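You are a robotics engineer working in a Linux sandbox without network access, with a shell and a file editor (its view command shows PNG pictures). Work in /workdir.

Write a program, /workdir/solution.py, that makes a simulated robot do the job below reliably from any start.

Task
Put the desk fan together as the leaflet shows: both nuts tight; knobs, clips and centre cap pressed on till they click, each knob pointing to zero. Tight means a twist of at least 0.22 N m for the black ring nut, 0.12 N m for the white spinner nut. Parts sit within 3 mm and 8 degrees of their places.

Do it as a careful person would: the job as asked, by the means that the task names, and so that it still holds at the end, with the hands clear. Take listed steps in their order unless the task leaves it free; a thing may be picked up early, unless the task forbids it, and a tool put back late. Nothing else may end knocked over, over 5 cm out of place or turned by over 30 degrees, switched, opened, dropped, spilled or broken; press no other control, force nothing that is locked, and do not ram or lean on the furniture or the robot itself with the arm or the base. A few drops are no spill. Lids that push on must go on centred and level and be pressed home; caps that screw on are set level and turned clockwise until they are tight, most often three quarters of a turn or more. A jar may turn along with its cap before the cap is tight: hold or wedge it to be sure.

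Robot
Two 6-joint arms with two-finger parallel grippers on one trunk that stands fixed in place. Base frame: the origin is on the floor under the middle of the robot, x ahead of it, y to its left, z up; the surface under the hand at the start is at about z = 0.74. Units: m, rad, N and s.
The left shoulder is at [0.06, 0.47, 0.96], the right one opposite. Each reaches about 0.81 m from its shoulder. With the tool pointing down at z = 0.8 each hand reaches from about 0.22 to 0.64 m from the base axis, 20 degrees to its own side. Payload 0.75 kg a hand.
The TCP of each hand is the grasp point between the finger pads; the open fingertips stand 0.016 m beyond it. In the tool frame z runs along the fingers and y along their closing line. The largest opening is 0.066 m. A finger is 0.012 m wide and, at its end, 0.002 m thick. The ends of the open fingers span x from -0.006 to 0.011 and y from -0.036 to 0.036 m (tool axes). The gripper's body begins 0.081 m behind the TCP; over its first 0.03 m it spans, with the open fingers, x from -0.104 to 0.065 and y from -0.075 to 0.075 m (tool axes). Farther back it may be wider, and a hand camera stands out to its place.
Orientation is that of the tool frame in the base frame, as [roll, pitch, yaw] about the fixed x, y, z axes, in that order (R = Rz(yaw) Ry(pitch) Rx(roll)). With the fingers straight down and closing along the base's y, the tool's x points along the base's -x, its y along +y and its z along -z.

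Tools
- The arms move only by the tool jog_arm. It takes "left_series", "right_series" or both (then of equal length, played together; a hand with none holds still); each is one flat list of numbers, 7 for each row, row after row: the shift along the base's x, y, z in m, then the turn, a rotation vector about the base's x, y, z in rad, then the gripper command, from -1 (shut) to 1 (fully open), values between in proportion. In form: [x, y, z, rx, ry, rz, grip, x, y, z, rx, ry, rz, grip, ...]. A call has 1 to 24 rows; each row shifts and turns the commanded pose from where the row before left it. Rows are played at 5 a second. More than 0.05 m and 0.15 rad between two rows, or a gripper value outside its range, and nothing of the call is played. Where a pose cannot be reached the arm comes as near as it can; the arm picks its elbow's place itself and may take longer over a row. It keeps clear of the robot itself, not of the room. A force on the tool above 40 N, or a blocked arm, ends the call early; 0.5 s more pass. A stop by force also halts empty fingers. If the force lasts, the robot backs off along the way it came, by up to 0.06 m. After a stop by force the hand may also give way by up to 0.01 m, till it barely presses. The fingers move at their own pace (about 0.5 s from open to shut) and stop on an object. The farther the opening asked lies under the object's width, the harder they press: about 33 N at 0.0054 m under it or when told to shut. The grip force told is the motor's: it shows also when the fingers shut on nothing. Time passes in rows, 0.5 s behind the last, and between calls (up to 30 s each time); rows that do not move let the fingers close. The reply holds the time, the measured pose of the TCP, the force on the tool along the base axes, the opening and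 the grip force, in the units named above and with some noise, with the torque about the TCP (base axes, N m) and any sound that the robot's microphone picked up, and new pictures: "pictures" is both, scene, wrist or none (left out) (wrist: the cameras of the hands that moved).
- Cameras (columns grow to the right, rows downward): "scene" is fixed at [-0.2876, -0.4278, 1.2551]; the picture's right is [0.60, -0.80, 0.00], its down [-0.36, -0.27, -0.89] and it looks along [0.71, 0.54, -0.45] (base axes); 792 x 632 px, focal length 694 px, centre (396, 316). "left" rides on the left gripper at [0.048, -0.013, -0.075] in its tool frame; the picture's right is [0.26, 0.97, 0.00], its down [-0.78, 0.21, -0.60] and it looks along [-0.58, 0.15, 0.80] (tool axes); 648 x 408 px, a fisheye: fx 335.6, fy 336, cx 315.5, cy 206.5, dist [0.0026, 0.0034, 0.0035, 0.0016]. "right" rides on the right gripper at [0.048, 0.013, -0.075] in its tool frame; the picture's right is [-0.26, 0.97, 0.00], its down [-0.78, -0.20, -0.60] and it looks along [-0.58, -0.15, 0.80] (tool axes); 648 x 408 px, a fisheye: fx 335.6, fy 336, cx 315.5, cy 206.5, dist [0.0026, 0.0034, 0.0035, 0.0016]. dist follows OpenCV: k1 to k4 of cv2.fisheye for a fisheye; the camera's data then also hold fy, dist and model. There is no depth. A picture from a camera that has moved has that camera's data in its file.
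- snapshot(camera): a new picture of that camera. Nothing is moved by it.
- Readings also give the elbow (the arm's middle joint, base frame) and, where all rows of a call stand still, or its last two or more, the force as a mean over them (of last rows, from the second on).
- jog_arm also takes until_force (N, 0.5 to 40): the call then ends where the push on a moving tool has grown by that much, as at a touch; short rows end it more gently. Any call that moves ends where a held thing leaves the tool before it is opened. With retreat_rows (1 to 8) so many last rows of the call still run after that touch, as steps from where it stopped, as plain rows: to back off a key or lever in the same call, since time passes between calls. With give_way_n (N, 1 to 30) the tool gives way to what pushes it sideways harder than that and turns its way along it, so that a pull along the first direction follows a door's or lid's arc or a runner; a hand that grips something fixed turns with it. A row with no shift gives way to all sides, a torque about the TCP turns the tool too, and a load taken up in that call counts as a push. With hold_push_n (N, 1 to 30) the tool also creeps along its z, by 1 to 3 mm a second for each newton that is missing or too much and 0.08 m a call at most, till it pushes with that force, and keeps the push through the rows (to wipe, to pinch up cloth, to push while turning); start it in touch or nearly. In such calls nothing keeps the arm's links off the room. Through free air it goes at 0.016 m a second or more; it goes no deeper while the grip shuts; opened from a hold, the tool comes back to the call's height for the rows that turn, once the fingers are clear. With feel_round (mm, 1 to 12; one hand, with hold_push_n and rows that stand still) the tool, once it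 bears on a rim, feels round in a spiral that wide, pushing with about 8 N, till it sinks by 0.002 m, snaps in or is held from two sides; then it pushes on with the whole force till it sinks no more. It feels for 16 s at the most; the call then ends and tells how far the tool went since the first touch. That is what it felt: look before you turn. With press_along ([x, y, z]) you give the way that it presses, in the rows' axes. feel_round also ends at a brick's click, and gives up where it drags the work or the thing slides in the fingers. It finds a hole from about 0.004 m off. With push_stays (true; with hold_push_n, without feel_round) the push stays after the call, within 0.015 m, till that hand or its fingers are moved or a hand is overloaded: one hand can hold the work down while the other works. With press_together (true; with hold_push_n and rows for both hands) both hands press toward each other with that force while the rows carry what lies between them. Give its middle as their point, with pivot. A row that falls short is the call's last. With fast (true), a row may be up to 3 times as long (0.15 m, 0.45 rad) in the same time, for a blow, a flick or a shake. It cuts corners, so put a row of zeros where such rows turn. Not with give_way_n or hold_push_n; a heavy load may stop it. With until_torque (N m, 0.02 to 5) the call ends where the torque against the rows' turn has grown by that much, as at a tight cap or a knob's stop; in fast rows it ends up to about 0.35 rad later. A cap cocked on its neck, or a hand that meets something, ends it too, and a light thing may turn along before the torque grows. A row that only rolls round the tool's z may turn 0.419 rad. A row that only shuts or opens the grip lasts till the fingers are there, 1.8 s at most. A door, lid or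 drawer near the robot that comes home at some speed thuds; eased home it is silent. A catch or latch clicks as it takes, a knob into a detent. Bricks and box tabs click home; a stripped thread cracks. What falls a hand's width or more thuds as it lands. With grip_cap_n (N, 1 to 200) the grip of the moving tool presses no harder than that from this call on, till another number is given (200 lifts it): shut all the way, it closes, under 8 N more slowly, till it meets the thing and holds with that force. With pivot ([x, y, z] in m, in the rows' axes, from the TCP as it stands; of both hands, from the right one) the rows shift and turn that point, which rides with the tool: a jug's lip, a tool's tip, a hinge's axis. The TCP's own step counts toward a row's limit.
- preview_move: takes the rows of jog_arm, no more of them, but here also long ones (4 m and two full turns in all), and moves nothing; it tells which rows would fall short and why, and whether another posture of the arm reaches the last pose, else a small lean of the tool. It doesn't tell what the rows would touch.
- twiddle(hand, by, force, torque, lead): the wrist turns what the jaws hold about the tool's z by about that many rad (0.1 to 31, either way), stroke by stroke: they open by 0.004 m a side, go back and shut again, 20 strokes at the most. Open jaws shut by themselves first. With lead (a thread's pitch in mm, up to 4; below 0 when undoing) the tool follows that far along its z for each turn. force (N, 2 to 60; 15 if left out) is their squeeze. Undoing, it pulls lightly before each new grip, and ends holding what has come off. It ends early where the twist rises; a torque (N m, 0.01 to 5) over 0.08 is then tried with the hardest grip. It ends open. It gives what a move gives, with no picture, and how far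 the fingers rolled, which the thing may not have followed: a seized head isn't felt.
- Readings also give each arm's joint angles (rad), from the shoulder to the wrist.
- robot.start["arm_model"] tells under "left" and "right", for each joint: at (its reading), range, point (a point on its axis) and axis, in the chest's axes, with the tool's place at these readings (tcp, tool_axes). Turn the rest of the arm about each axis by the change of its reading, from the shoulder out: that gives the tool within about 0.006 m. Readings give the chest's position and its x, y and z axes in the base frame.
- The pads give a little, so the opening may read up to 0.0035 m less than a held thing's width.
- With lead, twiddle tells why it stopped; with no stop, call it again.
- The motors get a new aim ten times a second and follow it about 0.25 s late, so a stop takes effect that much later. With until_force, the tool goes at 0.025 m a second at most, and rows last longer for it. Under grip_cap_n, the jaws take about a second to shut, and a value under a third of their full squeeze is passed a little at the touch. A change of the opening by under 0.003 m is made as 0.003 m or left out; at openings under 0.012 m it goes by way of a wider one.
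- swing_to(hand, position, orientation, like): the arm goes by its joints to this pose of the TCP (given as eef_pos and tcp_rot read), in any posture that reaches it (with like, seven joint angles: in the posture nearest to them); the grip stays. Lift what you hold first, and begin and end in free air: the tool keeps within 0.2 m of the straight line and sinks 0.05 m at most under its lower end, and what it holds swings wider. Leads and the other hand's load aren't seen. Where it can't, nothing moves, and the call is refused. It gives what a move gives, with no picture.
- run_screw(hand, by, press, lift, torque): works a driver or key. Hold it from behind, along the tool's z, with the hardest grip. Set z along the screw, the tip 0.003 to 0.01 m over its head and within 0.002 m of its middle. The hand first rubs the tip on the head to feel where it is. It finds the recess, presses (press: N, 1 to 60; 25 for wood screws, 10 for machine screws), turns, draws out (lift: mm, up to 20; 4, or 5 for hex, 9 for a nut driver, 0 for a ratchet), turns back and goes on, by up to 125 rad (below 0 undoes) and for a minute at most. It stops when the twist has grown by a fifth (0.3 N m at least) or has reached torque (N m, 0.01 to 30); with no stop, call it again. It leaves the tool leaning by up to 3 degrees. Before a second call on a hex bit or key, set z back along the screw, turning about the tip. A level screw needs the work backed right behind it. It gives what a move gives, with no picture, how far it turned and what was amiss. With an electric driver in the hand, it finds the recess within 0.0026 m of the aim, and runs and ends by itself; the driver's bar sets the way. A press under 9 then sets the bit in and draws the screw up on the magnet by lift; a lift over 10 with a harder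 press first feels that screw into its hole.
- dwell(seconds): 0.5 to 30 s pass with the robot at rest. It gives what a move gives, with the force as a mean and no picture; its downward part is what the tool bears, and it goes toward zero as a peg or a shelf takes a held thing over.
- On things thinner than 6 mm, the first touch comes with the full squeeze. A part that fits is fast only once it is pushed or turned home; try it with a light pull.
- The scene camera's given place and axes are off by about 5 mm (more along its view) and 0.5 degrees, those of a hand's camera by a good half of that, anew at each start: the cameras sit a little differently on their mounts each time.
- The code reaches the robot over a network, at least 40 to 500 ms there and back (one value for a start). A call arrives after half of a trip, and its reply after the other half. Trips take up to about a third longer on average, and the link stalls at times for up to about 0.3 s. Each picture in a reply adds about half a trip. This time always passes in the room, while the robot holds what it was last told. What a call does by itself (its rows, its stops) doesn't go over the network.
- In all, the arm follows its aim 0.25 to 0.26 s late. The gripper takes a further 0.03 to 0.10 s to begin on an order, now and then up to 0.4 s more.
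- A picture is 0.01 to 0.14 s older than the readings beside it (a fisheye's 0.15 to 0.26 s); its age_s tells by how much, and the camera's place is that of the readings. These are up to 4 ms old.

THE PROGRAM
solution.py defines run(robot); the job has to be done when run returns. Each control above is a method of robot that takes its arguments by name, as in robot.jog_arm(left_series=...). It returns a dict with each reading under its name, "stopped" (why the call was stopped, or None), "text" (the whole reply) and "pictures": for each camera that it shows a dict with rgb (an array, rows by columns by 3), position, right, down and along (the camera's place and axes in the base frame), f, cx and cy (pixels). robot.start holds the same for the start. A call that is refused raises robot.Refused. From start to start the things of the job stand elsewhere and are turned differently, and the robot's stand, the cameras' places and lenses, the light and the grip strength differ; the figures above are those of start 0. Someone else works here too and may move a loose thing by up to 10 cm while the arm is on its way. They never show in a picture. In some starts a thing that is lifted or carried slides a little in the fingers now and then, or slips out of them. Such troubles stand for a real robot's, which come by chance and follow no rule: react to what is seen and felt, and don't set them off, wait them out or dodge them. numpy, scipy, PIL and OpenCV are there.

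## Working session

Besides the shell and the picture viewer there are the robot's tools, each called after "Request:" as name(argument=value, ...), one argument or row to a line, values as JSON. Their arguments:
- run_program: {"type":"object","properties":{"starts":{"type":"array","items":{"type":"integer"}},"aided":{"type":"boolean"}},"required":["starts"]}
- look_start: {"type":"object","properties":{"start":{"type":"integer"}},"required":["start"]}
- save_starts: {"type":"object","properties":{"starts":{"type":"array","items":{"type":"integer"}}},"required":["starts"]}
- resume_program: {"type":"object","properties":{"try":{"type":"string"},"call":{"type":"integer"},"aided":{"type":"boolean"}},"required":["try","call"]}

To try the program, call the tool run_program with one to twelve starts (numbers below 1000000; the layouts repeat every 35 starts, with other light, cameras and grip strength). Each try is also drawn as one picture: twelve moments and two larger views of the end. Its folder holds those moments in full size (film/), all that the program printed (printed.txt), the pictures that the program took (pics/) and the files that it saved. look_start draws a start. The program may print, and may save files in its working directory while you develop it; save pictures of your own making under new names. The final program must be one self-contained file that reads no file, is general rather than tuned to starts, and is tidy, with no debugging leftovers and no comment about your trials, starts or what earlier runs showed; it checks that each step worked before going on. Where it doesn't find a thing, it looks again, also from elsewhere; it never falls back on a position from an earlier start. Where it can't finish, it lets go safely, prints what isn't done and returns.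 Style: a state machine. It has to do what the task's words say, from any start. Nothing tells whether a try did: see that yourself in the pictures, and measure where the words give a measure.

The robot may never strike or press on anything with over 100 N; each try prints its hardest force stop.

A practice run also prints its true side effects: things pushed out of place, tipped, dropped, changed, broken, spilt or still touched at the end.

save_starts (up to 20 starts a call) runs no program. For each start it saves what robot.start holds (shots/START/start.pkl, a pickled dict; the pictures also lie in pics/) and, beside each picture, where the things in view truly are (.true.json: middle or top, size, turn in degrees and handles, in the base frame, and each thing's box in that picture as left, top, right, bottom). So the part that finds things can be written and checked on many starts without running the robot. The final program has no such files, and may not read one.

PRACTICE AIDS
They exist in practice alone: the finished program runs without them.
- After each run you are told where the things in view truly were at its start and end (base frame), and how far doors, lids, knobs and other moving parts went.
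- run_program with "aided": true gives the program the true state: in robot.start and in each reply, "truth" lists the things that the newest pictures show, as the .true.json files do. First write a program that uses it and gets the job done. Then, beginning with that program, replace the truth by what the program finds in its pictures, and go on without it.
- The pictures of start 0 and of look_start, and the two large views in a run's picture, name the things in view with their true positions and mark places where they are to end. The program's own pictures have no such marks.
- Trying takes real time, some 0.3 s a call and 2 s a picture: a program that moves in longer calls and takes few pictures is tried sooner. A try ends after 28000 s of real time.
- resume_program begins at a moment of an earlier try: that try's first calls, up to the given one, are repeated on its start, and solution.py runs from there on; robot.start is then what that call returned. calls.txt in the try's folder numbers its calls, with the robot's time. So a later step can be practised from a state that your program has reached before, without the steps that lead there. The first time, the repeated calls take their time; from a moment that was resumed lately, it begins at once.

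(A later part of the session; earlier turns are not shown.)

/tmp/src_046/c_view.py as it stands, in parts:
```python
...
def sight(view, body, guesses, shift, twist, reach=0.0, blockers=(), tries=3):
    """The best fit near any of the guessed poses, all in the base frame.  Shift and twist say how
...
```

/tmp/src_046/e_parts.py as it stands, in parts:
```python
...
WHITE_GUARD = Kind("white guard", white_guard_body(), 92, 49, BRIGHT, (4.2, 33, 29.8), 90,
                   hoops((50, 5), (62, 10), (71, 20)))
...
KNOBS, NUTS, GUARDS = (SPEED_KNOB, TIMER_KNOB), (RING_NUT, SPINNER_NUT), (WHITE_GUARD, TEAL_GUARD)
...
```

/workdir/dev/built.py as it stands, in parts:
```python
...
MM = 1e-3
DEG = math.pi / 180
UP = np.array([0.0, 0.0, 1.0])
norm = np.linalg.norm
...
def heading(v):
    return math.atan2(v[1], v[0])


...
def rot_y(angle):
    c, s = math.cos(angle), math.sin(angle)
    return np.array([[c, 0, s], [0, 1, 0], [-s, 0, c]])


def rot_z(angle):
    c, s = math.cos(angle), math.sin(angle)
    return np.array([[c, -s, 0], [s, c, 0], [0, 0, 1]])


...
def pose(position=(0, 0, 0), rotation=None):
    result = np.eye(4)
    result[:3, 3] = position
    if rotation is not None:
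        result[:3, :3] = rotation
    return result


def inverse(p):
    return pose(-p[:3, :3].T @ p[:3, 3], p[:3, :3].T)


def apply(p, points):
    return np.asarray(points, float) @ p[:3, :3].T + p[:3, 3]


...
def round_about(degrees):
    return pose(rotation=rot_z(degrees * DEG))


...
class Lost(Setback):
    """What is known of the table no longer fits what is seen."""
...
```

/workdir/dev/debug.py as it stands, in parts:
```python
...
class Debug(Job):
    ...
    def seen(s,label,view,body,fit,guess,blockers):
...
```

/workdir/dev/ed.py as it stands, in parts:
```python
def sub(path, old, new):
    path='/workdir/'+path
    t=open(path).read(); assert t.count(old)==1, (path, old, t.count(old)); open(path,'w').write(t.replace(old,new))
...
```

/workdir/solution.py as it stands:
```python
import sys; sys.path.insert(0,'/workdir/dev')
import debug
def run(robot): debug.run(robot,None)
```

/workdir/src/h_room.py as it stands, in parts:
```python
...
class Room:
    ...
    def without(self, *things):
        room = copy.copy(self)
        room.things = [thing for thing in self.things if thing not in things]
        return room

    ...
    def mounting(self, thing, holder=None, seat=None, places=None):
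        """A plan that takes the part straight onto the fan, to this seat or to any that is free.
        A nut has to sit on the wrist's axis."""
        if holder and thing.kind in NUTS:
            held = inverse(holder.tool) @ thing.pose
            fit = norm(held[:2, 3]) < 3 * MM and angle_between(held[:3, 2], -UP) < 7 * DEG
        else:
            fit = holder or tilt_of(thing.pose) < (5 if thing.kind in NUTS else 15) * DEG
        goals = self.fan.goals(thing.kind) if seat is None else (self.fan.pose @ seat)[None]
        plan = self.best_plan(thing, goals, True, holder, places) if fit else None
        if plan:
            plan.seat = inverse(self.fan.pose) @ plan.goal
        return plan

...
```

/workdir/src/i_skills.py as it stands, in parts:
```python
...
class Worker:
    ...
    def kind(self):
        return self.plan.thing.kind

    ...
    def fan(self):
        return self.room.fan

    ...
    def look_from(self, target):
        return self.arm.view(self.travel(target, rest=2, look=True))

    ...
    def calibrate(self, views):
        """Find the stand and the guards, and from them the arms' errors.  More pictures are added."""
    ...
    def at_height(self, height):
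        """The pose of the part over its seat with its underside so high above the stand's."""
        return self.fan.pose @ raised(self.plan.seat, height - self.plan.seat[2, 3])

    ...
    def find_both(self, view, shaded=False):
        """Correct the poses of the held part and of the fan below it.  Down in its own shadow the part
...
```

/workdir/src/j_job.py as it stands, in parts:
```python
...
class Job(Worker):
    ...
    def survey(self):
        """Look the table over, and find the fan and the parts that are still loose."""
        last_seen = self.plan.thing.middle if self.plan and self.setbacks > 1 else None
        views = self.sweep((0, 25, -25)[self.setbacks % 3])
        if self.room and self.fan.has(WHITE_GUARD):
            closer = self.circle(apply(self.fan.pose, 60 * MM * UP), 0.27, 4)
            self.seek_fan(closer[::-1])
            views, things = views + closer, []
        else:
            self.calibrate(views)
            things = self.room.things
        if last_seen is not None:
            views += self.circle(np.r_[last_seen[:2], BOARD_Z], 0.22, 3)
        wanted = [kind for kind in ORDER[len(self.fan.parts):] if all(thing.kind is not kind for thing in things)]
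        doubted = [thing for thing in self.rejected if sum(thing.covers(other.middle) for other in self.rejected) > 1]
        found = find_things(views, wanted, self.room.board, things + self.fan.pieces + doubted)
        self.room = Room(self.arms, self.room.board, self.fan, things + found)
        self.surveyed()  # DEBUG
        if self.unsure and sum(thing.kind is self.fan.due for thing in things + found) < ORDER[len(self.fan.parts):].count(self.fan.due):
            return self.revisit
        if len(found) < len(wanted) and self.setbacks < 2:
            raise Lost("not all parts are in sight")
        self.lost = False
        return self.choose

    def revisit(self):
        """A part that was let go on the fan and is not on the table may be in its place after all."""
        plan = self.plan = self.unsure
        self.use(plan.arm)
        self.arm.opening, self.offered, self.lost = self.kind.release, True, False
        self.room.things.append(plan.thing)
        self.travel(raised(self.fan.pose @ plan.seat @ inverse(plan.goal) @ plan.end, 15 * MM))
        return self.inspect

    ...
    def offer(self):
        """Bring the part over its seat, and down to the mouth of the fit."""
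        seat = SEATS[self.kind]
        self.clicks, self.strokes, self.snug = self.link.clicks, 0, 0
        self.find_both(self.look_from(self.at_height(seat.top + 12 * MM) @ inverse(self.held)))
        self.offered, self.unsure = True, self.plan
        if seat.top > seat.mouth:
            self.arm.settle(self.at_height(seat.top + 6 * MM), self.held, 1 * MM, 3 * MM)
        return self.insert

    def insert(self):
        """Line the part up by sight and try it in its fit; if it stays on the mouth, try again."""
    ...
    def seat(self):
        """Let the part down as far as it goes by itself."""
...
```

```bash
cd /workdir; cat src/i_skills.py; diff /tmp/src_046/h_room.py src/h_room.py | head -60
```

```text
from h_room import *  # BUILD-DROP

# ----------------------------------------------------------------------------------------------
# Looking and moving: what the steps of the job are made of.
# ----------------------------------------------------------------------------------------------

# Poses from which a hand surveys its half of the table: x, y, and yaw and lean in degrees.
SWEEP = ((0.27, 0.42, 0, 0), (0.39, 0.43, 0, 0), (0.51, 0.42, 0, 5), (0.49, 0.16, -15, 5), (0.38, 0.14, -15, 0), (0.27, 0.13, -15, 0))
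# Ways in which a part may have slid or swung between the pads: shifts and turns in the tool's frame.
SLIPS = np.array([(4, 0, 0, 0, 0, 0), (-4, 0, 0, 0, 0, 0), (0, 0, 4, 0, 0, 0), (0, 0, -3, 0, 0, 0),
                  (0, 0, 0, 0, 8, 0), (0, 0, 0, 0, -8, 0)]) * np.repeat([MM, DEG], 3)
RIM_SLIPS = np.r_[SLIPS, [(0, 0, 0, sag * DEG, 0, swing * DEG) for sag in (-10, -7, -4, 0, 4, 7, 10) for swing in (-11, -5, 0, 5, 11)]]
SHOWS, FEW_POINTS = 0.42, 30  # the least support for an outline, and the count of points that tells little
FAN_SHIFT, FAN_TWIST = np.array([3, 3, 2]) * MM, np.array([0.01, 0.01, 0.03])
RIM_STEPS = [pose(5 * MM * along(angle * DEG)) for angle in range(0, 360, 60)]


def levelled(where):
    return level_at(*where[:2, 3], yaw_of(where))


class Worker:
    """The arms, what is known of the room, the plan in hand, and the pose of the part in the tool's
    frame while it is held.  It is lost while the room needs looking over."""

    def __init__(self, robot):
        self.link = Link(robot)
        self.arms = [Arm(self.link, name) for name in ("left", "right")]
        self.arm, self.gauge = self.arms[0], Gauge(self.arms)
        self.room = self.plan = self.held = None
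        self.lost = True

    @property
    def kind(self):
        return self.plan.thing.kind

    @property
    def fan(self):
        return self.room.fan

    @property
    def grips(self):
        """Whether the fingers are shut on something as wide as the part."""
        return self.arm.opening == 0 and -3.8 * MM < self.arm.gap - self.kind.width < 2.5 * MM

    def use(self, arm):
        """Let this arm work, once the other has withdrawn."""
        if arm is not self.arm:
            self.park()
            self.arm = arm

    def park(self):
        self.travel(pose((0.28, 0.42 * self.arm.side, 1.02), DOWN))

    def travel(self, target, **options):
        load = None if self.held is None else self.plan.thing
        path = self.room.route(self.arm, target, load, self.held, self.lost) if self.room else [self.arm.joints_for(target)]
        return self.arm.follow(path, **options)

    def look_from(self, target):
        return self.arm.view(self.travel(target, rest=2, look=True))

    def rise(self, height):
        """Go straight up, as far as the arm reaches, and look."""
        while height > 5 * MM and self.arm.joints_for(raised(self.arm.tool, height))[2] < JOINT_RANGE[0, 2]:
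            height -= 3 * MM
        return self.arm.view(self.arm.move(raised(self.arm.tool, height), pace=0.02, rest=2, look=True))

    def open(self, opening):
        self.held = None
        self.arm.grip(opening, grip_cap_n=200)

    def sweep(self, swing):
        """Pictures of the whole table, with the hands turned aside by the swing."""
        views = []
        for arm in self.arms:
            self.use(arm)
            arm.opening = FULL_GAP
            own = [self.look_from(pose((x, y * arm.side, 1.0), hand_turn((yaw + swing) * arm.side * DEG, lean * DEG)))
                   for x, y, yaw, lean in SWEEP]
            if not self.gauge.sightings:
                arm.mount = max((fit_mount(view, arm.mount, view.gap) for view in own[2:]), key=lambda found: found[1])[0]
            views += map(arm.locate, own)
        return views

    def circle(self, point, distance, count):
        """Pictures of the point from several sides, with both hands."""
        views = []
        for arm in sorted(self.arms, key=lambda arm: arm is not self.arm):
            tools = self.room.vantages(arm, point, distance)
            for tool in tools[::1 + (len(tools) - 1) // count] if tools else ():
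                self.use(arm)
                views.append(self.look_from(tool))
        return views

    def calibrate(self, views):
        """Find the stand and the guards, and from them the arms' errors.  More pictures are added."""
        marks = find_landmarks(views, Board(views))
        if not marks or marks[0].kind is not STAND:
            raise Lost("the stand is not in sight")
        self.gauge.add(marks, views, (20 if self.gauge.sure else 45) * MM)
        parts, things = (self.fan.parts, self.room.things) if self.room else ([], [])
        self.room = Room(self.arms, Board(views), Fan(marks[0].pose, parts), marks[1:] + things)
        closer = self.circle(apply(self.fan.pose, 60 * MM * UP), 0.27, len(VANTAGES))
        self.gauge.add(marks, closer, 20 * MM)
        if not self.gauge.sure:
            raise Lost("too few pictures show the stand")
        views[:] = [view.arm.locate(view) for view in views + closer]
        self.room = Room(self.arms, Board(views), Fan(marks[0].pose, parts), marks[1:])
        self.note("gauge", [sum(s[0] is a for s in self.gauge.sightings) for a in self.arms], *[a.errors[:6] / DEG for a in self.arms])  # DEBUG

    def better_fit(self, view, fit, blockers=()):
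        """A weak fit of the fan may have taken one edge of a rim for the other, so try round about it."""
        if fit.support > 0.75 or fit.count <= FEW_POINTS:
            return fit
        others = [sight(view, self.fan.body, [step @ fit.pose for step in steps], FAN_SHIFT, FAN_TWIST, reach, blockers)
                  for steps, reach in (([np.eye(4)], 10 * MM), (RIM_STEPS, 0.0))]
        return max([fit] + [other for other in others if other.support > fit.support + 0.04], key=lambda fit: fit.merit)

    def find_fan(self, view, blockers=(), doubt=1.0):
        """Correct the fan's pose from this picture; in full doubt, allow that it has slid a little.
        Tells whether the picture bears the pose out, as far as it can show the fan."""
        fan = self.fan
        fit = sight(view, fan.body, [fan.pose], doubt * FAN_SHIFT, doubt * FAN_TWIST, 0.0, blockers)
        if doubt == 1:
            fit = self.better_fit(view, fit, blockers)
        self.seen("fan", view, fan.body, fit, fan.pose, blockers)  # DEBUG
        if fit.support > SHOWS:
            fan.pose = fit.pose
        return fit.support > SHOWS or fit.count <= FEW_POINTS

    def need_fan(self, view, blockers=(), doubt=1.0):
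        if not self.find_fan(view, blockers, doubt):
            raise Lost("the fan does not show where it should stand")

    def find_turn(self, view, where):
        """The fit of the fan at about this place.  Only the guards' tabs show its turn, so all turns are tried."""
        fit = sight(view, self.fan.body, [where @ round_about(yaw) for yaw in range(-44, 45, 4)], FAN_SHIFT, FAN_TWIST)
        self.seen("turn", view, self.fan.body, fit, self.fan.pose, ())  # DEBUG
        return fit

    def seek_fan(self, views):
        """Find the fan with a guard on it, although it may have been shoved by some way."""
        steps = np.arange(-0.1, 0.11, 0.04)
        guesses, best = [pose((x, y, 0)) @ levelled(self.fan.pose) for x in steps for y in steps], Fit(None)
        for view in views:
            rough = sight(view, self.fan.body, guesses, (20 * MM, 20 * MM, 2 * MM), FAN_TWIST, 25 * MM, tries=12)
            fit = self.find_turn(view, levelled(self.better_fit(view, rough).pose))
            if fit.count > 100 and fit.support > best.support:
                best = fit
            if best.support > 0.65:
                break
        if best.support < 0.45:
            raise Lost("the fan is not in sight")
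        self.fan.pose = best.pose

    def recognise(self, view, reach):
        """Find the planned part again near its place, with the help of the last pictures of it, and move
        the grasp along with it.  Tells whether the plan still suits the way it lies."""
        thing, kind, blockers = self.plan.thing, self.kind, self.room.blockers(self.plan.thing)
        views = thing.views = thing.views[-2:] + [view]
        where = end_for_end(views, kind, examine(views, kind, thing.middle[:2], self.room.board, reach, blockers)[1].pose)
        fit = pin_down(view, kind, [where], (3 * MM, 3 * MM, 2 * MM), (1 * DEG, 1 * DEG, 5 * DEG), 5 * MM * kind.small, blockers)
        self.seen("loose", view, kind.body, fit, thing.pose, blockers)  # DEBUG
        if fit.support < 0.45:
            self.rejected.append(thing)
            raise Lost(f"the {kind.name} is not where it was")
        before, old = thing.middle, thing.pose
        thing.pose = min((fit.pose @ round_about(yaw) for yaw in range(0, 360, kind.period or 2)),
                         key=lambda turned: norm(difference(turned, old)[3:]))
        step = difference(thing.pose, old)
        self.plan.grasp = pose(thing.middle, rot_z(step[5])) @ pose(-before) @ self.plan.grasp
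        if kind is STAND:
            self.fan.pose = thing.pose
        return norm(step[:3]) < 12 * MM and norm(step[3:]) < 8 * DEG

    def find_held(self, view, shift, twist, blockers=()):
        """Correct the pose of the part in the hand from this picture, also if it has slid.  Tells whether it shows."""
        if not self.grips:
            raise Setback(f"the {self.kind.name} has slipped out")
        tool, body = self.arm.tool, self.kind.body
        guesses = [tool @ self.held @ round_about(yaw) for yaw in ((0, -3, 3, -6, 6) if self.kind in GUARDS + KNOBS else (0,))]
        fit = sight(view, body, guesses, shift, (twist, twist, 0.06 if self.kind in KNOBS else twist), 0.0, blockers)
        if fit.support < 0.65:
            pads = placed(TIP_X, 0, TIP_Z - 4)
            slid = [tool @ nudged(pads, step) @ inverse(pads) @ self.held for step in (RIM_SLIPS if self.kind is WHITE_GUARD else SLIPS)]
            other = sight(view, body, slid, 2 * MM, 0.06, 0.0, blockers)
            fit = other if other.support > max(fit.support + 0.1, 0.55) else fit
        self.seen("held", view, body, fit, guesses[0], blockers)  # DEBUG
        if fit.support > 0.35:
            self.held = inverse(tool) @ fit.pose
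        return fit.support > 0.35

    def need_held(self, view, shift, twist, blockers=()):
        if not self.find_held(view, shift, twist, blockers):
            raise Setback(f"the {self.kind.name} does not show between the fingers")

    def at_height(self, height):
        """The pose of the part over its seat with its underside so high above the stand's."""
        return self.fan.pose @ raised(self.plan.seat, height - self.plan.seat[2, 3])

    def height_of(self, where):
        return (inverse(self.fan.pose) @ where)[2, 3]

    def off_seat(self, where):
        """The step from the part's seat to this pose, in the stand's frame."""
        return difference(inverse(self.fan.pose) @ where, self.plan.seat)

    def find_both(self, view, shaded=False):
        """Correct the poses of the held part and of the fan below it.  Down in its own shadow the part
        need not show.  The teal guard and the propeller hide too much of the fan to tell much about it."""
        (self.find_held if shaded else self.need_held)(view, 1.2 * MM, 0.02, [(NECK_AND_SHAFT, self.fan.pose)])
        hiding = [(self.kind.cover, self.arm.tool @ self.held)]
        if self.kind is TEAL_GUARD:
            self.find_fan(view, hiding, 0.1)
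        elif self.kind is not PROPELLER or not self.find_fan(view, hiding, 0.2):
            self.need_fan(view, hiding)

    def find_on_fan(self, view, heights, shift, twist):
        """The fit of the part that has been let go over its seat, at about one of these heights."""
        self.find_fan(view, [(self.kind.cover, self.at_height(heights[0]))])
        blockers, guesses = [(self.fan.body, self.fan.pose)], list(map(self.at_height, heights))
        if self.kind is PROPELLER:
            guesses += spun(guesses[0], PROPELLER, 5)
        if self.kind is TEAL_GUARD:
            guesses += [guesses[0] @ round_about(yaw) for yaw in (-9, -6, -3, 3, 6, 9)]
        fit = sight(view, self.kind.body, guesses, shift, twist, 0.0, blockers)
        self.seen("on fan", view, self.kind.body, fit, self.at_height(SEATS[self.kind].end), blockers)  # DEBUG
        return fit

    def lower(self, target):
        """Take the held part down to the target's place, and tell how far above it stays."""
        arm = self.arm
        arm.move(pose(target[:3, 3] - (arm.tool @ self.held)[:3, 3]) @ arm.tool, free=False, pace=0.004, rest=1)
        return self.height_of(arm.tool @ self.held) - self.height_of(target)
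151,154c151,156
<     if kind is WHITE_GUARD:
<         rims = [thing.pose @ round_about(side + aside) for side in range(0, 360, 90) for aside in (-15, 0, 15)]
<         spots = [(apply(rim, (74.2 * MM, 0, kind.hold_z)), heading(rim[:3, 1] * sense), 0.4 * (number % 3 != 1))
<                  for number, rim in enumerate(rims) for sense in (1, -1)]
---
>     centre = thing.middle if tipped else apply(thing.pose, UP * kind.hold_z)
>     if kind is WHITE_GUARD:  # its rim has sixteen flats
>         rims = [(thing.pose @ round_about(yaw), 0.4 * (22 < yaw % 90 < 68)) for yaw in np.arange(0.5, 16) * 22.5]
>         spots = [(apply(rim, (73.5 * MM, 0, kind.hold_z)), heading(rim[:3, 1] * sense), cost) for rim, cost in rims for sense in (1, -1)]
>     elif kind is TEAL_GUARD:  # its tabs are in view while they lie along the tool's axes
>         spots = [(centre, yaw_of(thing.pose) + (TAB_ANGLES[0] + yaw) * DEG, 1 - math.cos(4 * yaw * DEG)) for yaw in range(0, 360, 10)]
156d157
<         centre = thing.middle if tipped else apply(thing.pose, UP * kind.hold_z)
453a455,460
>     def shut_in(self, thing, stand):
>         """Whether the fan, with its stand at that pose, would overhang the part or keep the hand from it."""
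>         later = thing.kind.small and thing.kind not in KNOBS
>         near = norm(thing.middle[:2] - stand[:2, 3]) < (0.112 if thing.upright else 0.15) + thing.kind.radius
>         return later and near or not self.at_turn_of(thing.kind, stand).can_pick(thing)
> 
455,456c462,463
<         """What to move next: the stand to its place, a part out of the way, or the next part onto the fan."""
<         legs = self.stand_legs()
---
>         """What to move next: a part out of the way, the stand to its place, or the next part onto the fan."""
>         legs, kind = self.stand_legs(), self.fan.due
459a467,469
>         for thing in self.things if legs or kind is WHITE_GUARD else ():
>             if self.shut_in(thing, legs[-1][-1] if legs else self.fan.pose) and (plan := self.ferrying(thing)):
>                 return plan
462,466d471
<         kind = self.fan.due
<         for thing in self.things if kind is WHITE_GUARD else ():
<             overhung = thing.kind.small and norm(thing.middle[:2] - self.fan.pose[:2, 3]) < 0.112 + thing.kind.radius
<             if (overhung or not self.at_turn_of(thing.kind, self.fan.pose).can_pick(thing)) and (plan := self.ferrying(thing)):
<                 return plan
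```

```bash
cd /workdir; cat dev/build.py; cat src/header.txt; grep -n "def find_landmarks" -A45 src/g_finding.py; grep -n "Setback\|setback" runs/048_start119/log.txt | head -20
```

```text
"""build.py dev|final"""
import sys,glob,re
def text(debug):
    out=[]
    for f in sorted(glob.glob('/workdir/src/[a-z]_*.py')):
        lines=[l for l in open(f).read().split('\n') if not l.endswith('# BUILD-DROP') and (debug or not l.endswith('# DEBUG'))]
        out.append('\n'.join(lines).strip('\n'))
    return open('/workdir/src/header.txt').read()+'\n\n\n'.join(out)+'\n'
if sys.argv[1]=='final': open('/workdir/solution.py','w').write(text(False))
else:
    t=text(True); open('/workdir/dev/built.py','w').write(t)
    if sys.argv[1]!='lib': open('/workdir/solution.py','w').write("import sys; sys.path.insert(0,'/workdir/dev')\nimport debug\ndef run(robot): debug.run(robot,%r)\n"%(sys.argv[2] if len(sys.argv)>2 else None))
"""Puts the desk fan together as its leaflet shows.

The hands' cameras survey the table, the stand is slid to where both arms reach it, and the parts
go on in the leaflet's order: knobs, white guard, ring nut, spacer, propeller, spinner nut, teal
guard, clips, centre cap.  Each part is lined up by fitting its edges and the fan's to pictures.
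The state machine is the class Job at the end of this file.
"""
252:def find_landmarks(views, board):
253-    """The stand and the guards on the board, from cameras that may be some degrees off."""
254-    marks = []
255-    find_landmarks.log = []  # DEBUG
256-    for kind, scores in likelihoods(views, (STAND, *GUARDS), board).items():
257-        for place, _ in peaks(scores, 70 * MM, 5):
258-            fits = [pin_down(view, kind, spun(level_at(*place, 0), kind, 15), 20 * MM, (3 * DEG, 3 * DEG, 10 * DEG), 55 * MM)
259-                    for view in best_views(views, kind, place)[:3]]
260-            best = max(fits, key=lambda fit: fit.support, default=Fit(None))
261-            find_landmarks.log.append((kind.name[:5], [round(f.support, 2) for f in fits]))  # DEBUG
262-            if best.support > 0.56:
263-                marks.append(Thing(kind, level_at(*best.pose[:2, 3], yaw_of(best.pose))))
264-                break
265-    return marks
266-
267-
268-class Gauge:
269-    """Finds each arm's joint offsets from how large parts that stand on the board show in its pictures."""
270-
271-    def __init__(self, arms):
272-        self.arms, self.sightings = arms, []
273-        self.places = np.zeros((0, 3))
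274-
275-    def misses(self, x, sightings):
276-        errors, places = dict(zip(self.arms, x[:18].reshape(2, 9))), x[18:].reshape(-1, 3)
277-        rows = [(errors[arm] - USUAL_ERRORS) / np.repeat([0.04, 2 * MM, 4 * MM], [6, 2, 1]) for arm in self.arms]
278-        rows.append((places - self.places).ravel())
279-        for arm, joints, number, where, weight in sightings:
280-            camera = arm.tool_at(joints, errors[arm]) @ arm.mount
281-            miss = weight @ difference(inverse(camera) @ level_at(*places[number]), where)
282-            rows.append(miss / (1 + miss @ miss / 40) ** 0.25)
283-        return np.concatenate(rows)
284-
285-    def add(self, marks, views, doubt):
286-        """Take these pictures of the marks into account.  The marks may lie off by the doubt."""
287-        first = len(self.places)
288-        self.places = np.r_[self.places, [[*mark.pose[:2, 3], yaw_of(mark.pose)] for mark in marks]]
289-        for reach in (doubt, 8 * MM):
290-            twist, sightings = reach / 0.5, list(self.sightings)
291-            for number, mark in enumerate(marks, first):
292-                for view in best_views(views, mark.kind, mark.pose[:2, 3]):
293-                    guesses = [mark.pose @ pose(rotation=rot_z(yaw)) for yaw in (0, -twist, twist)]
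294-                    fit = sight(view, mark.kind.body, guesses, reach / 2, twist, reach)
295-                    if fit.support > 0.55 and fit.count > 150:
296-                        weight = np.linalg.cholesky(np.linalg.inv(fit.covariance + spread_of(0.3 * MM, 0.002))).T
297-                        sightings.append((view.arm, view.joints, number, fit.where, weight))
135:Setback in step 'offer': stopped in row 12 (left hand): the held thing left the tool; the commanded pose is now the measured one
138:Setback in step 'survey': the stand is not in sight
141:Setback in step 'survey': the stand is not in sight
144:Setback in step 'survey': the stand is not in sight
147:Setback in step 'survey': the stand is not in sight
150:Setback in step 'survey': the stand is not in sight
153:Setback in step 'survey': the stand is not in sight
156:Setback in step 'survey': the stand is not in sight
159:Setback in step 'survey': the stand is not in sight
```

```bash
cd /workdir; cp -r src /tmp/src_048; cat > /tmp/e1.py <<'EOF'
import sys; sys.path.insert(0,'/workdir/dev')
from ed import *
sub('src/h_room.py', """            fit = norm(held[:2, 3]) < 3 * MM and angle_between""", """            fit = norm(held[:2, 3] / (3 * MM, 5.5 * MM)) < 1 and angle_between""")
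sub('src/h_room.py', """    if kind is WHITE_GUARD:  # its rim has sixteen flats
        rims = [(thing.pose @ round_about(yaw), 0.4 * (22 < yaw % 90 < 68)) for yaw in np.arange(0.5, 16) * 22.5]
        spots = [(apply(rim, (73.5 * MM, 0, kind.hold_z)), heading(rim[:3, 1] * sense), cost) for rim, cost in rims for sense in (1, -1)]
""", """    if kind is WHITE_GUARD:  # it is held by its rim, midway between two pins
        rims = [(thing.pose @ round_about(side + aside), 0.4 * bool(aside)) for side in range(0, 360, 90) for aside in (-15, 0, 15)]
        spots = [(apply(rim, (74.2 * MM, 0, kind.hold_z)), heading(rim[:3, 1] * sense), cost) for rim, cost in rims for sense in (1, -1)]
""")
sub('src/j_job.py', """        self.clicks, self.strokes, self.snug = self.link.clicks, 0, 0
        self.find_both(self.look_from(self.at_height(seat.top + 12 * MM) @ inverse(self.held)))
        self.offered, self.unsure = True, self.plan
""", """        self.clicks, self.strokes, self.snug, self.unsure = self.link.clicks, 0, 0, self.plan
        self.find_both(self.look_from(self.at_height(seat.top + 12 * MM) @ inverse(self.held)))
        self.offered = True
""")
sub('src/j_job.py', """        else:
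            self.calibrate(views)
            things = self.room.things
""", """        elif self.calibrate(views):
            things = self.room.things
        elif self.unsure and self.fan.due is WHITE_GUARD:
            return self.revisit
        else:
            raise Lost("the stand is not in sight")
""")
sub('src/i_skills.py', """        \"\"\"Find the stand and the guards, and from them the arms' errors.  More pictures are added.\"\"\"
""", """        \"\"\"Find the stand and the guards, and from them the arms' errors.  More pictures are added.
        Tells whether the stand is in sight.\"\"\"
""")
sub('src/i_skills.py', """            raise Lost("the stand is not in sight")
        self.gauge.add""", """            return False
        self.gauge.add""")
sub('src/i_skills.py', """*[a.errors[:6] / DEG for a in self.arms])  # DEBUG
""", """*[a.errors[:6] / DEG for a in self.arms])  # DEBUG
        return True
""")
sub('src/i_skills.py', """        fit = sight(view, self.kind.body, guesses, shift, twist, 0.0, blockers)
        self.seen("on fan\"""", """        fit = sight(view, self.kind.body, guesses, shift, twist, 0.0, blockers)
        if self.kind in GUARDS and fit.support < 0.6:
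            askew = [guesses[0] @ pose(5 * MM * UP, rot_z(way * DEG) @ rot_y(tilt * DEG) @ rot_z((yaw - way) * DEG))
                     for way in range(0, 360, 45) for tilt in (6, 12) for yaw in range(-40, 45, 10)]
            fit = max(fit, sight(view, self.kind.body, askew, 3 * MM, 0.06, 0.0, blockers, tries=8), key=lambda fit: fit.support)
        self.seen("on fan\"""")
sub('src/j_job.py', """        self.room.things.append(plan.thing)
""", """        self.room.things = self.room.without(plan.thing).things + [plan.thing]
""")
EOF
python /tmp/e1.py; grep -n "def sight" -A32 src/c_view.py; grep -n "WHITE_GUARD =" -B8 -A4 src/e_parts.py; python dev/build.py final; python -c "import solution"; grep -n "self.note\|self.seen\|self.enter\|DEBUG\|\.log" solution.py; python -m pyflakes solution.py 2>&1 | head; wc solution.py
```

```text
168:def sight(view, body, guesses, shift, twist, reach=0.0, blockers=(), tries=3):
169-    """The best fit near any of the guessed poses, all in the base frame.  Shift and twist say how
170-    far it may be from its guess, and the reach how far round each guess the picture is searched."""
171-    back = inverse(view.pose)
172-    blockers = [(other, back @ where) for other, where in blockers]
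173-    covariance = spread_of(shift, twist, back[:3, :3])
174-    starts = [(0.0, back @ guess, back @ guess) for guess in guesses]
175-    if reach:
176-        pixels = reach * view.focal[0] / norm(starts[0][1][:3, 3])
177-        starts = [(*slide(view, body, guess, pixels, blockers), guess) for _, _, guess in starts]
178-        starts = sorted(starts, key=lambda start: -start[0])[:tries]
179-    fits = [fit_edges(view, body, start, guess, covariance, blockers) for _, start, guess in starts]
180-    best = max(fits, key=lambda fit: fit.merit)
181-    best.pose = view.pose @ best.where
182-    return best
97-        self.release = min(self.width + 10 * MM, FULL_GAP)
98-        self.hover = max(35 * MM, self.height - self.tips_z + 15 * MM)
99-
100-
101-BLACK, WHITE, BRIGHT = (-0.4, -0.4, -0.4), (0, 0.6, 2.4), 3 * np.eye(3, dtype=np.float32)
102-STAND = Kind("stand", stand_body(), 104, 144, BRIGHT, (53.8, 82, 73), 360)
103-SPEED_KNOB = Kind("speed knob", knob_body(DARK), 13.1, 16, BLACK, (26.2, 10, 5), 360)
104-TIMER_KNOB = Kind("timer knob", knob_body(WARM), 13.1, 16, (1, -1, 0), (26.2, 10, 5), 360)
105:WHITE_GUARD = Kind("white guard", white_guard_body(), 92, 49, BRIGHT, (4.2, 33, 29.8), 90,
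106-                   hoops((50, 5), (62, 10), (71, 20)))
107-RING_NUT = Kind("ring nut", Body([Solid(20.1, (0, 9.8), DARK, "tbsh", hole=11.1, pitch=1.5)]),
108-                20.1, 10, BLACK, (39.5, 5.5, 2))
109-SPACER = Kind("spacer", Body([Solid(8.05, (0, 8.3), WARM, "tcbsh", hole=3.0, pitch=1)]),
358:    fall = np.einsum("n...c,nc->n...", np.log((inner + 12) / (outer + 12)), FALLING[looks])
1003:    logs = np.log(view.colours(pixels.reshape(MAP.shape)) + 12)
1185:    logs = [np.log(view.colours(view.project(apply(inverse(view.pose), points))) + 12) - board.tones[view.arm] for view in views]
python3.13: No module named pyflakes
  2419  15281 123050 solution.py
```

```bash
cd /workdir; sed -i 's/askew, 3 \* MM, 0.06, 0.0, blockers, tries=8)/askew, 3 * MM, 0.06, 5 * MM, blockers, tries=8)/' src/i_skills.py; python dev/build.py final; python -c "import solution"; cp solution.py /tmp/final_049.py
```

```text
(no output)
```

Request:
run_program(
  starts=[200,201],
)

```text
start 200: the program ran to its end; ended at 1925 s after 842 calls; force stops 0; side effects: none; picture: runs/049_start200/film.png
truly, at the start (base frame, m): desk fan stand middle [0.561, 0.038, 0.82], turned 166.0 degrees; small white guard middle [0.555, 0.23, 0.772], turned 76.0 degrees; hub spacer middle [0.62, 0.379, 0.752], turned 127.0 degrees; small orange propeller middle [0.364, 0.261, 0.758], turned -90.0 degrees; small teal guard middle [0.567, -0.207, 0.77], turned -92.0 degrees; black speed knob middle [0.524, 0.434, 0.756], turned 23.0 degrees; red timer knob middle [0.437, -0.207, 0.756], turned -69.0 degrees; black ring nut middle [0.594, 0.449, 0.751], turned 156.0 degrees; white spinner nut middle [0.344, 0.356, 0.755], turned -14.0 degrees; rim clip middle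 [0.357, -0.102, 0.754], turned -30.0 degrees; rim clip middle [0.289, -0.254, 0.754], turned -114.0 degrees; rim clip middle [0.268, -0.071, 0.746], turned -89.0 degrees; rim clip middle [0.397, -0.011, 0.754], turned -84.0 degrees; centre cap middle [0.278, -0.128, 0.754], turned -123.0 degrees; grey work board middle [0.457, 0.047, 0.744], turned -90.0 degrees
truly, at the end (base frame, m): desk fan stand middle [0.337, 0.012, 0.82], turned -87.0 degrees; small white guard middle [0.359, 0.013, 0.86], turned 93.0 degrees; small orange propeller middle [0.358, 0.008, 0.872], turned -98.0 degrees; small teal guard middle [0.359, 0.013, 0.894], turned -87.0 degrees; black speed knob middle [0.291, 0.041, 0.777], turned -85.0 degrees; red timer knob middle [0.295, -0.023, 0.777], turned -87.0 degrees; white spinner nut middle [0.359, 0.013, 0.89], turned 95.0 degrees; rim clip middle [0.303, -0.05, 0.883], turned 9.0 degrees; rim clip middle [0.421, -0.043, 0.883], turned -111.0 degrees; rim clip middle [0.414, 0.075, 0.883], turned -159.0 degrees; rim clip middle [0.296, 0.068, 0.883], turned -89.0 degrees; centre cap middle [0.359, 0.013, 0.912], turned -63.0 degrees
Setback in step 'choose': there is no way to get the clip to its place
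The fan is put together.

start 201: the program ran to its end; ended at 2775 s after 957 calls; force stops 0; side effects: none; picture: runs/049_start201/film.png
truly, at the start (base frame, m): desk fan stand middle [0.523, 0.026, 0.82], turned -100.0 degrees; small white guard middle [0.624, 0.284, 0.772], turned 118.0 degrees; hub spacer middle [0.366, 0.344, 0.752], turned -58.0 degrees; small orange propeller middle [0.352, 0.215, 0.758], turned 84.0 degrees; small teal guard middle [0.461, -0.19, 0.77], turned 87.0 degrees; black speed knob middle [0.4, -0.063, 0.756], turned -95.0 degrees; red timer knob middle [0.277, 0.098, 0.753], turned 80.0 degrees; black ring nut middle [0.428, 0.354, 0.752], turned 65.0 degrees; white spinner nut middle [0.46, 0.163, 0.755], turned 179.0 degrees; rim clip middle [0.641, -0.2, 0.746], turned 9.0 degrees; rim clip middle [0.278, -0.321, 0.754], turned -152.0 degrees; rim clip middle [0.307, -0.217, 0.754], turned 171.0 degrees; rim clip middle [0.573, -0.138, 0.754], turned 161.0 degrees; centre cap middle [0.335, -0.387, 0.755], turned -16.0 degrees; grey work board middle [0.455, -0.044, 0.744], turned -93.0 degrees
truly, at the end (base frame, m): desk fan stand middle [0.335, -0.011, 0.82], turned -78.0 degrees; small white guard middle [0.356, -0.007, 0.86], turned 102.0 degrees; hub spacer middle [0.357, -0.006, 0.857], turned -158.0 degrees; small orange propeller middle [0.357, 0.0, 0.872], turned 93.0 degrees; small teal guard middle [0.356, -0.006, 0.894], turned 102.0 degrees; black speed knob middle [0.285, 0.011, 0.777], turned -79.0 degrees; red timer knob middle [0.299, -0.052, 0.777], turned -76.0 degrees; black ring nut middle [0.356, -0.006, 0.846], turned -52.0 degrees; rim clip middle [0.285,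 0.039, 0.883], turned -30.0 degrees; rim clip middle [0.434, -0.096, 0.754], turned 154.0 degrees; rim clip middle [0.311, -0.077, 0.883], turned -157.0 degrees; rim clip middle [0.427, -0.052, 0.883], turned -97.0 degrees; centre cap middle [0.334, -0.387, 0.755], turned -16.0 degrees; purple plug middle [0.543, 0.441, 0.746], turned 90.0 degrees; red plug middle [0.543, 0.483, 0.746], turned 90.0 degrees; white plug middle [0.543, 0.525, 0.746], turned 90.0 degrees
Setback in step 'seat': the clip does not go down
Setback in step 'inspect': the clip is not in its place
Setback in step 'choose': there is no way to get the clip to its place
Setback in step 'choose': there is no way to get the clip to its place
Setback in step 'choose': there is no way to get the clip to its place
Setback in step 'choose': there is no way to get the clip to its place
Setback in step 'choose': there is no way to get the clip to its place
Setback in step 'choose': there is no way to get the clip to its place
Setback in step 'choose': there is no way to get the clip to its place
Setback in step 'choose': there is no way to get the clip to its place
Setback in step 'choose': there is no way to get the clip to its place
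Not done: clip, centre cap
```

```bash
cd /workdir; ls runs/049_start201 runs/049_start201/pics | head -30; ls runs/049_start201/pics | wc -l; tail -5 runs/049_start201/calls.txt; cmp solution.py /tmp/final_049.py && echo same
```

```text
runs/049_start201:
calls.txt
film
film.png
pics
printed.txt
solution.py

runs/049_start201/pics:
000_left.json
000_left.png
000_right.json
000_right.png
000_scene.json
000_scene.png
004_left.json
004_left.png
005_left.json
005_left.png
006_left.json
006_left.png
008_left.json
008_left.png
009_left.json
009_left.png
011_left.json
011_left.png
014_right.json
014_right.png
015_right.json
722
953 2751.0 s jog_arm
954 2755.0 s jog_arm
955 2768.7 s jog_arm
956 2770.1 s jog_arm
957 2775.0 s jog_arm
same
```

View /workdir/runs/049_start201/film.png

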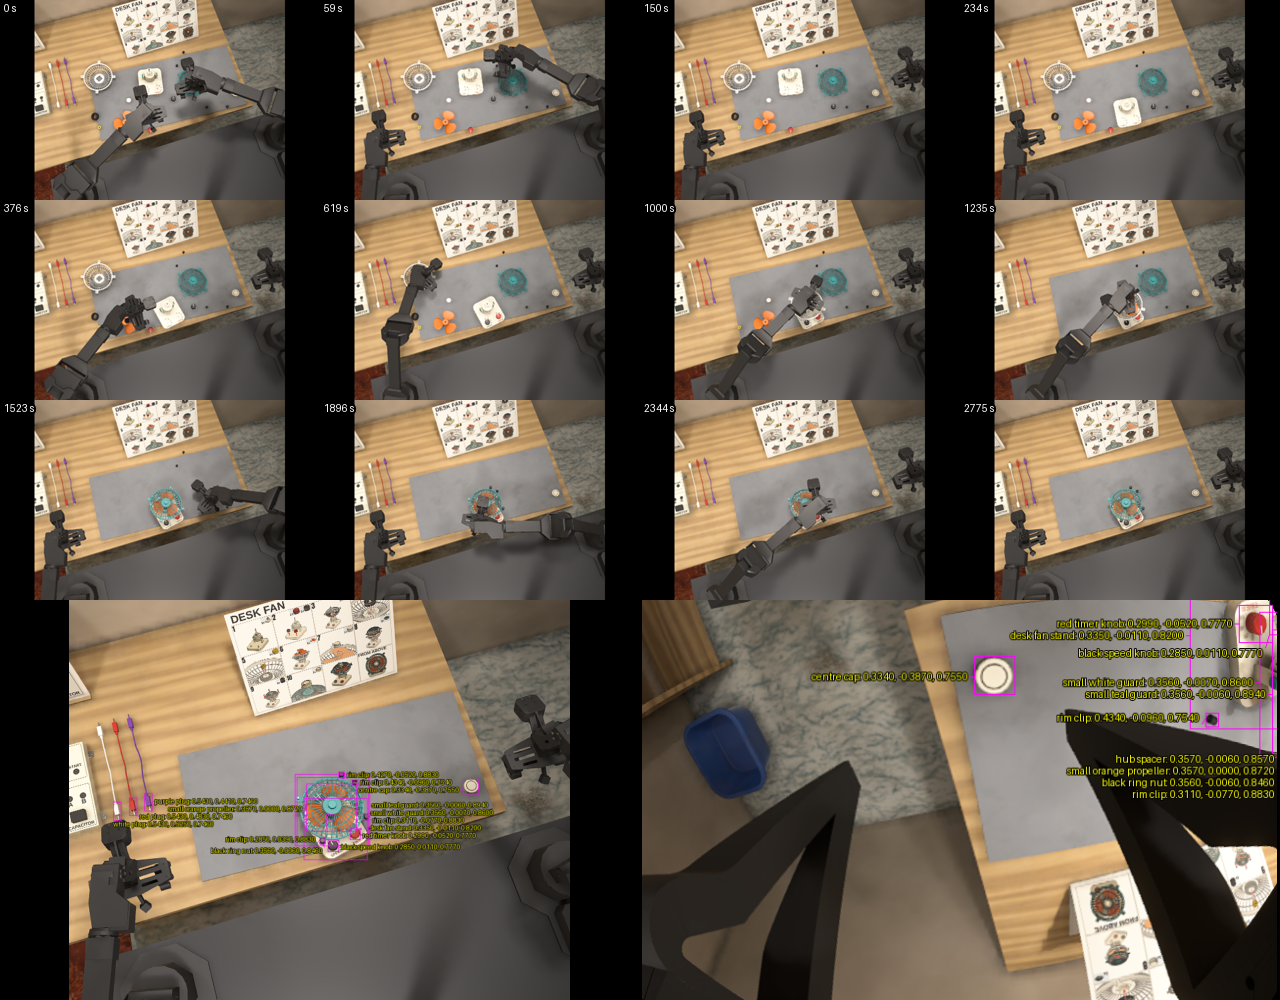

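```bash
cd /workdir; cat dev/debug.py; cat dev/crops.py; ls runs/049_start201/pics | grep png | awk -F_ '{printf "%s%s ", $1, substr($2,1,1)}' | tail -c 900; echo; cat runs/049_start201/printed.txt | head -20
```

```text
"""dev wrapper: records, logs against the truth, saves snapshots"""
import sys,os,pickle,time,json,io,glob
sys.path.insert(0,'/workdir/dev')
os.environ.setdefault('OPENBLAS_NUM_THREADS','1')
import built
from built import *
np.set_printoptions(precision=1,suppress=True,linewidth=250)
U=np.array([1e3]*3+[57.3]*3)
NM={'stand':('desk fan stand',(0,-22,72)),'white guard':('small white guard',(0,0,24.5)),'teal guard':('small teal guard',(0,0,22)),'propeller':('small orange propeller',(5.5,1.5,10)),
 'spacer':('hub spacer',(0,0,4.2)),'speed knob':('black speed knob',(0,0,8)),'timer knob':('red timer knob',(0,0,8)),'ring nut':('black ring nut',(0,0,5)),'spinner nut':('white spinner nut',(0,0,7.3)),'clip':('rim clip',(0,0,6.3)),'centre cap':('centre cap',(0,0,7))}
KINDS={k.name:k for k in ORDER+(STAND,)}
def extra(r):
    skip=('time_s','left_','right_','chest','stops so','left joints','right joints')
    return ' | '.join(l for l in r['text'].split('\n') if not l.startswith(skip) and 'picture' not in l)[:200]
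class Rec:
    def __init__(s,robot,n=0):
        s.robot=robot; s.start=robot.start; s.Refused=robot.Refused; s.n=n; s.f=open('rec.pkl','wb'); s.T={}; s.keep('start',{},robot.start)
    def keep(s,name,kw,r):
        for k,(n,c) in NM.items():
            t=[t for t in r.get('truth',[]) if t['name']==n]
            if t: s.T[k]=t
        d=dict(r); d['pictures']={c:{k:v for k,v in p.items() if k!='rgb'} for c,p in (r.get('pictures') or {}).items()}
        pickle.dump((s.n,name,kw,d),s.f); s.f.flush()
    def __getattr__(s,name):
        def call(**kw):
            r=getattr(s.robot,name)(**kw); s.n+=1; s.keep(name,kw,r)
            e=extra(r)
            if 'heard' in e or r.get('stopped'): print(f'[{s.n}] !!',e[:130])
            return r
        return call
class Saver(pickle.Pickler):
    def persistent_id(s,o):
        if isinstance(o,Kind): return o.name
        if isinstance(o,(Rec,Replay)): return 'robot'
        if isinstance(o,dict) and 'left_eef_pos' in o: return 'latest'
def restore(path,robot,latest):
    u=pickle.Unpickler(open(path,'rb')); u.persistent_load=lambda i: robot if i=='robot' else latest if i=='latest' else KINDS[i]
    return u.load()
def true_pose(t,k):
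    R=rot_z(t['yaw']*DEG); return pose(np.array(t['centre'])-R@np.array(NM[k][1])*MM,R)
class Debug(Job):
    OV='ov'
    def truth(s):
        T=s.link.robot.T
        if not s.plan or s.kind.name not in T or 'stand' not in T: return ''
        k=s.kind.name; ref=s.arm.tool[:3,3]; t=min(T[k],key=lambda t:norm(np.array(t['centre'])-ref))
        if s.plan.mounts and (s.offered or norm(np.array(t['centre'])-s.plan.goal[:3,3])<.09 and s.held is not None):
            S=true_pose(T['stand'][0],'stand')
            if s.fan.has(WHITE_GUARD) and s.kind in (TEAL_GUARD,CLIP) and 'white guard' in T:
                S[:3,:3]=rot_z(yaw_of(S)+wrap(T['white guard'][0]['yaw']*DEG-yaw_of(S),math.pi/2))
            d=difference(true_pose(t,k),S@s.plan.seat)*U
            return f"TRUE-seat {d[:3]} yaw {wrap(d[5],s.kind.period) if s.kind.period else 0:.0f} tilt {t['tilt']}"
        return f"TRUE {np.array(t['centre'])*1e3} yaw {t['yaw']} tilt {t['tilt']}"
    def note(s,label,*values,look=False):
        a=s.arm; r=s.link.latest
        if look and s.link.robot.T and AIDED_LOOKS: s.link.call('snapshot',camera=a.name)
        print(f"[{s.link.robot.n}]  ",label,*values,f"F={a.reading('contact_force')} gap={a.gap*1e3:.1f}",s.truth() if look else '',flush=True)
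    def seen(s,label,view,body,fit,guess,blockers):
        n=s.link.robot.n; p=fit.pose
        rel=f"at {p[:3,3]*1e3} yaw {yaw_of(p)/DEG:.0f} tilt {tilt_of(p)/DEG:.0f}" if label=='loose' else ''
        if label=='fan' and s.held is not None and s.plan.mounts: rel=f"part-seat {difference(s.arm.tool@s.held,p@s.plan.seat)*U}"
        print(f"[{n}]   {label} sup {fit.support:.2f}/{fit.count} d {difference(p,guess)*U}",rel,s.truth() if label!='held' and rel or label=='on fan' else '',flush=True)
        if getattr(view,'canvas',None) is None: view.canvas=cv2.resize((view.smooth[:,:,::-1]>>8).astype(np.uint8),None,fx=2,fy=2,interpolation=cv2.INTER_CUBIC)
        back=inverse(view.pose); o=Outline(view,body,fit.where,[(b,back@w) for b,w in blockers])
        for x,y in o.pixels: cv2.circle(view.canvas,(int(round((2*x+.5)*8)),int(round((2*y+.5)*8))),8,(0,255,0) if label in('fan','turn') else (0,0,255),-1,cv2.LINE_AA,3)
        os.makedirs(s.OV,exist_ok=True); cv2.imwrite(f'{s.OV}/{n:04d}.jpg',view.canvas,[cv2.IMWRITE_JPEG_QUALITY,80])
    def enter(s,state):
        n=s.link.robot.n
        if state.__name__ not in('screw','regrip','seat','let_go','carry'): print(f"[{n}] == {state.__name__} t={s.link.latest['time_s']:.0f} cpu={time.process_time():.0f}",flush=True)
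        if isinstance(s.link.robot,Rec):
            os.makedirs('snap',exist_ok=True); Saver(open(f'snap/{n:04d}_{state.__name__}.pkl','wb')).dump((s,state.__name__,s.link.robot.T))
    def surveyed(s):
        print('   stand',s.fan.pose[:2,3]*1e3,round(yaw_of(s.fan.pose)/DEG),'things',*[f"{t.kind.name[:3]}{tuple(int(x) for x in t.middle[:2]*1e3)}{'/%d'%(tilt_of(t.pose)/DEG) if not t.upright else ''}".replace(' ','') for t in s.room.things],len(s.room.things)+len(s.fan.parts),flush=True)
    def planned(s):
        p=s.plan; T=p.grasp
        print(f"   PLAN {s.kind.name} {p.arm.name} at {p.thing.middle[:2]*1e3} lean {math.asin(np.clip(T[2,0],-1,1))/-DEG:.0f} cost {p.cost:.1f}",'MOUNT '+str(p.seat[:2,3]*1e3) if p.mounts else f'SHOVE {p.goal[-1][:2,3]*1e3} {yaw_of(p.goal[-1])/DEG:.0f}' if s.kind is STAND else f'FERRY {p.goal[:2,3]*1e3}',flush=True)
AIDED_LOOKS=False
class Tee:
    def __init__(s): s.f=open('log.txt','w'); s.o=sys.stdout
    def write(s,t):
        s.f.write(t); s.f.flush()
        if t.startswith(('Setback','Not done','The fan is')): s.o.write(t[:110]+'\n')
    def flush(s): s.o.flush()
def run(robot,snap=None):
    sys.stdout=Tee()
    if snap:
        rec=Rec(robot,int(os.path.basename(snap)[:4])); job,state,rec.T=restore(snap,rec,robot.start); job.run(getattr(job,state))
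    else:
        job=Debug(Rec(robot)); job.run(job.begin)
Job.clicks=0; Job.height=0; Job.unsure=None; Job.lost=False; Job.snug=0; Job.shunned=[]; Thing.views=[]; Room.shunned=[]
def resumed(robot,snap):
    rec=Rec(robot,int(os.path.basename(snap)[:4])); job,state,rec.T=restore(snap,rec,robot.start); return job
class Replay:
    class Refused(Exception): pass
    class End(BaseException): pass
    def __init__(s,run,n,until):
        s.run=run; s.R={}; s.n=n; s.until=until; s.T={}
        with open(run+'/rec.pkl','rb') as f:
            while True:
                try: e=pickle.load(f); s.R[e[0]]=e
                except Exception: break
        s.first=min(s.R)
        calls=[k for k in sorted(s.R) if k>s.first and s.R[k][3]['pictures']]
        names=sorted({int(f.split('_')[0]) for f in os.listdir(run+'/pics') if f.endswith('.png')})
        s.pic=dict(zip(calls,names[len(names)-len(calls):])); s.pic[s.first]=0
    def reply(s,n):
        d=dict(s.R[n][3])
        for c,p in d['pictures'].items():
            f=f'{s.run}/pics/{s.pic[n]:03d}_{c}.png'
            if os.path.exists(f): p['rgb']=cv2.imread(f)[:,:,::-1]
        for k,(nm,c) in NM.items():
            t=[t for t in d.get('truth',[]) if t['name']==nm]
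            if t: s.T[k]=t
        return d
    def latest(s): return next(s.R[n][3] for n in range(s.n,-1,-1) if n in s.R and 'left_eef_pos' in s.R[n][3])
    def __getattr__(s,name):
        def call(**kw):
            s.n+=1
            if s.n>s.until or s.n not in s.R: raise Replay.End('end')
            if s.R[s.n][1]!=name or s.R[s.n][2].get('pictures')!=kw.get('pictures'): raise Replay.End(f'diverged at {s.n}: {name} vs {s.R[s.n][1]}')
            return s.reply(s.n)
        return call
def snapshot(run,n):
    f=[f for f in sorted(glob.glob(run+'/snap/*.pkl'),key=lambda f:(os.path.basename(f)[:4],os.path.getmtime(f))) if int(os.path.basename(f)[:4])<=n][-1]
    r=Replay(run,int(os.path.basename(f)[:4]),10**9); job,state,r.T=restore(f,r,r.latest()); job.OV='/workdir/view/ov'
    return job,state,r
if __name__=='__main__':
    import debug
    job,state,r=debug.snapshot(sys.argv[1],int(sys.argv[2])); r.until=int(sys.argv[3])
    try: job.run(getattr(job,state))
    except debug.Replay.End as e: print(e)
"""crops.py run x0 y0 x1 y1 n1 n2 ... -> view/c.jpg (coordinates in the 2x overlay)"""
import sys,cv2,numpy as np
run=sys.argv[1]; x0,y0,x1,y1=map(int,sys.argv[2:6]); ims=[]
for n in sys.argv[6:]:
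    im=cv2.imread(f'{run}/ov/{int(n):04d}.jpg' if not run.startswith('view') else f'view/ov/{int(n):04d}.jpg')[y0:y1,x0:x1].copy(); cv2.putText(im,n,(5,25),0,.8,(0,255,255),2); ims.append(im)
c=2 if len(ims) in(2,4) else min(3,len(ims))
while len(ims)%c: ims.append(ims[0]*0)
im=np.vstack([np.hstack(ims[i:i+c]) for i in range(0,len(ims),c)]); s=min(1,1500/im.shape[1])
cv2.imwrite('view/c.jpg',cv2.resize(im,None,fx=s,fy=s,interpolation=cv2.INTER_AREA))
725r 728l 729l 730l 731l 732l 733l 736r 737r 738r 739r 740r 741r 742r 743r 744r 745r 748l 749l 750l 751l 753r 754r 755r 756r 758r 773r 775r 777r 780r 787r 788r 789r 799r 801r 805r 807r 813r 816r 818l 819l 820l 821l 822l 823l 825r 826r 827r 828r 829r 830r 831r 832r 833r 834r 837l 838l 840l 841l 844l 845l 846l 847l 848l 849l 851r 852r 853r 854r 855r 856r 857r 858r 859r 860r 863l 864l 865l 867l 870l 871l 872l 873l 874l 875l 877r 878r 879r 880r 881r 882r 883r 884r 885r 886r 889l 890l 891l 892l 896l 897l 898l 899l 900l 901l 903r 904r 905r 906r 907r 908r 909r 910r 911r 912r 915l 916l 917l 918l 922l 923l 924l 925l 926l 927l 929r 930r 931r 932r 933r 934r 935r 936r 937r 938r 941l 942l 943l 944l 947l 948l 949l 950l 952l 953l 955r 956r 957r 958r 959r 960r 961r 962r 963r 964r 967l 968l 969l 970l 973l 974l 975l 976l 977l 978l 980r 981r 982r 983r 984r 985r 987r 988r 989r 990r 993l 994l 995l 996l 999l 
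Setback in step 'seat': the clip does not go down
Setback in step 'inspect': the clip is not in its place
Setback in step 'choose': there is no way to get the clip to its place
Setback in step 'choose': there is no way to get the clip to its place
Setback in step 'choose': there is no way to get the clip to its place
Setback in step 'choose': there is no way to get the clip to its place
Setback in step 'choose': there is no way to get the clip to its place
Setback in step 'choose': there is no way to get the clip to its place
Setback in step 'choose': there is no way to get the clip to its place
Setback in step 'choose': there is no way to get the clip to its place
Setback in step 'choose': there is no way to get the clip to its place
Not done: clip, centre cap
```

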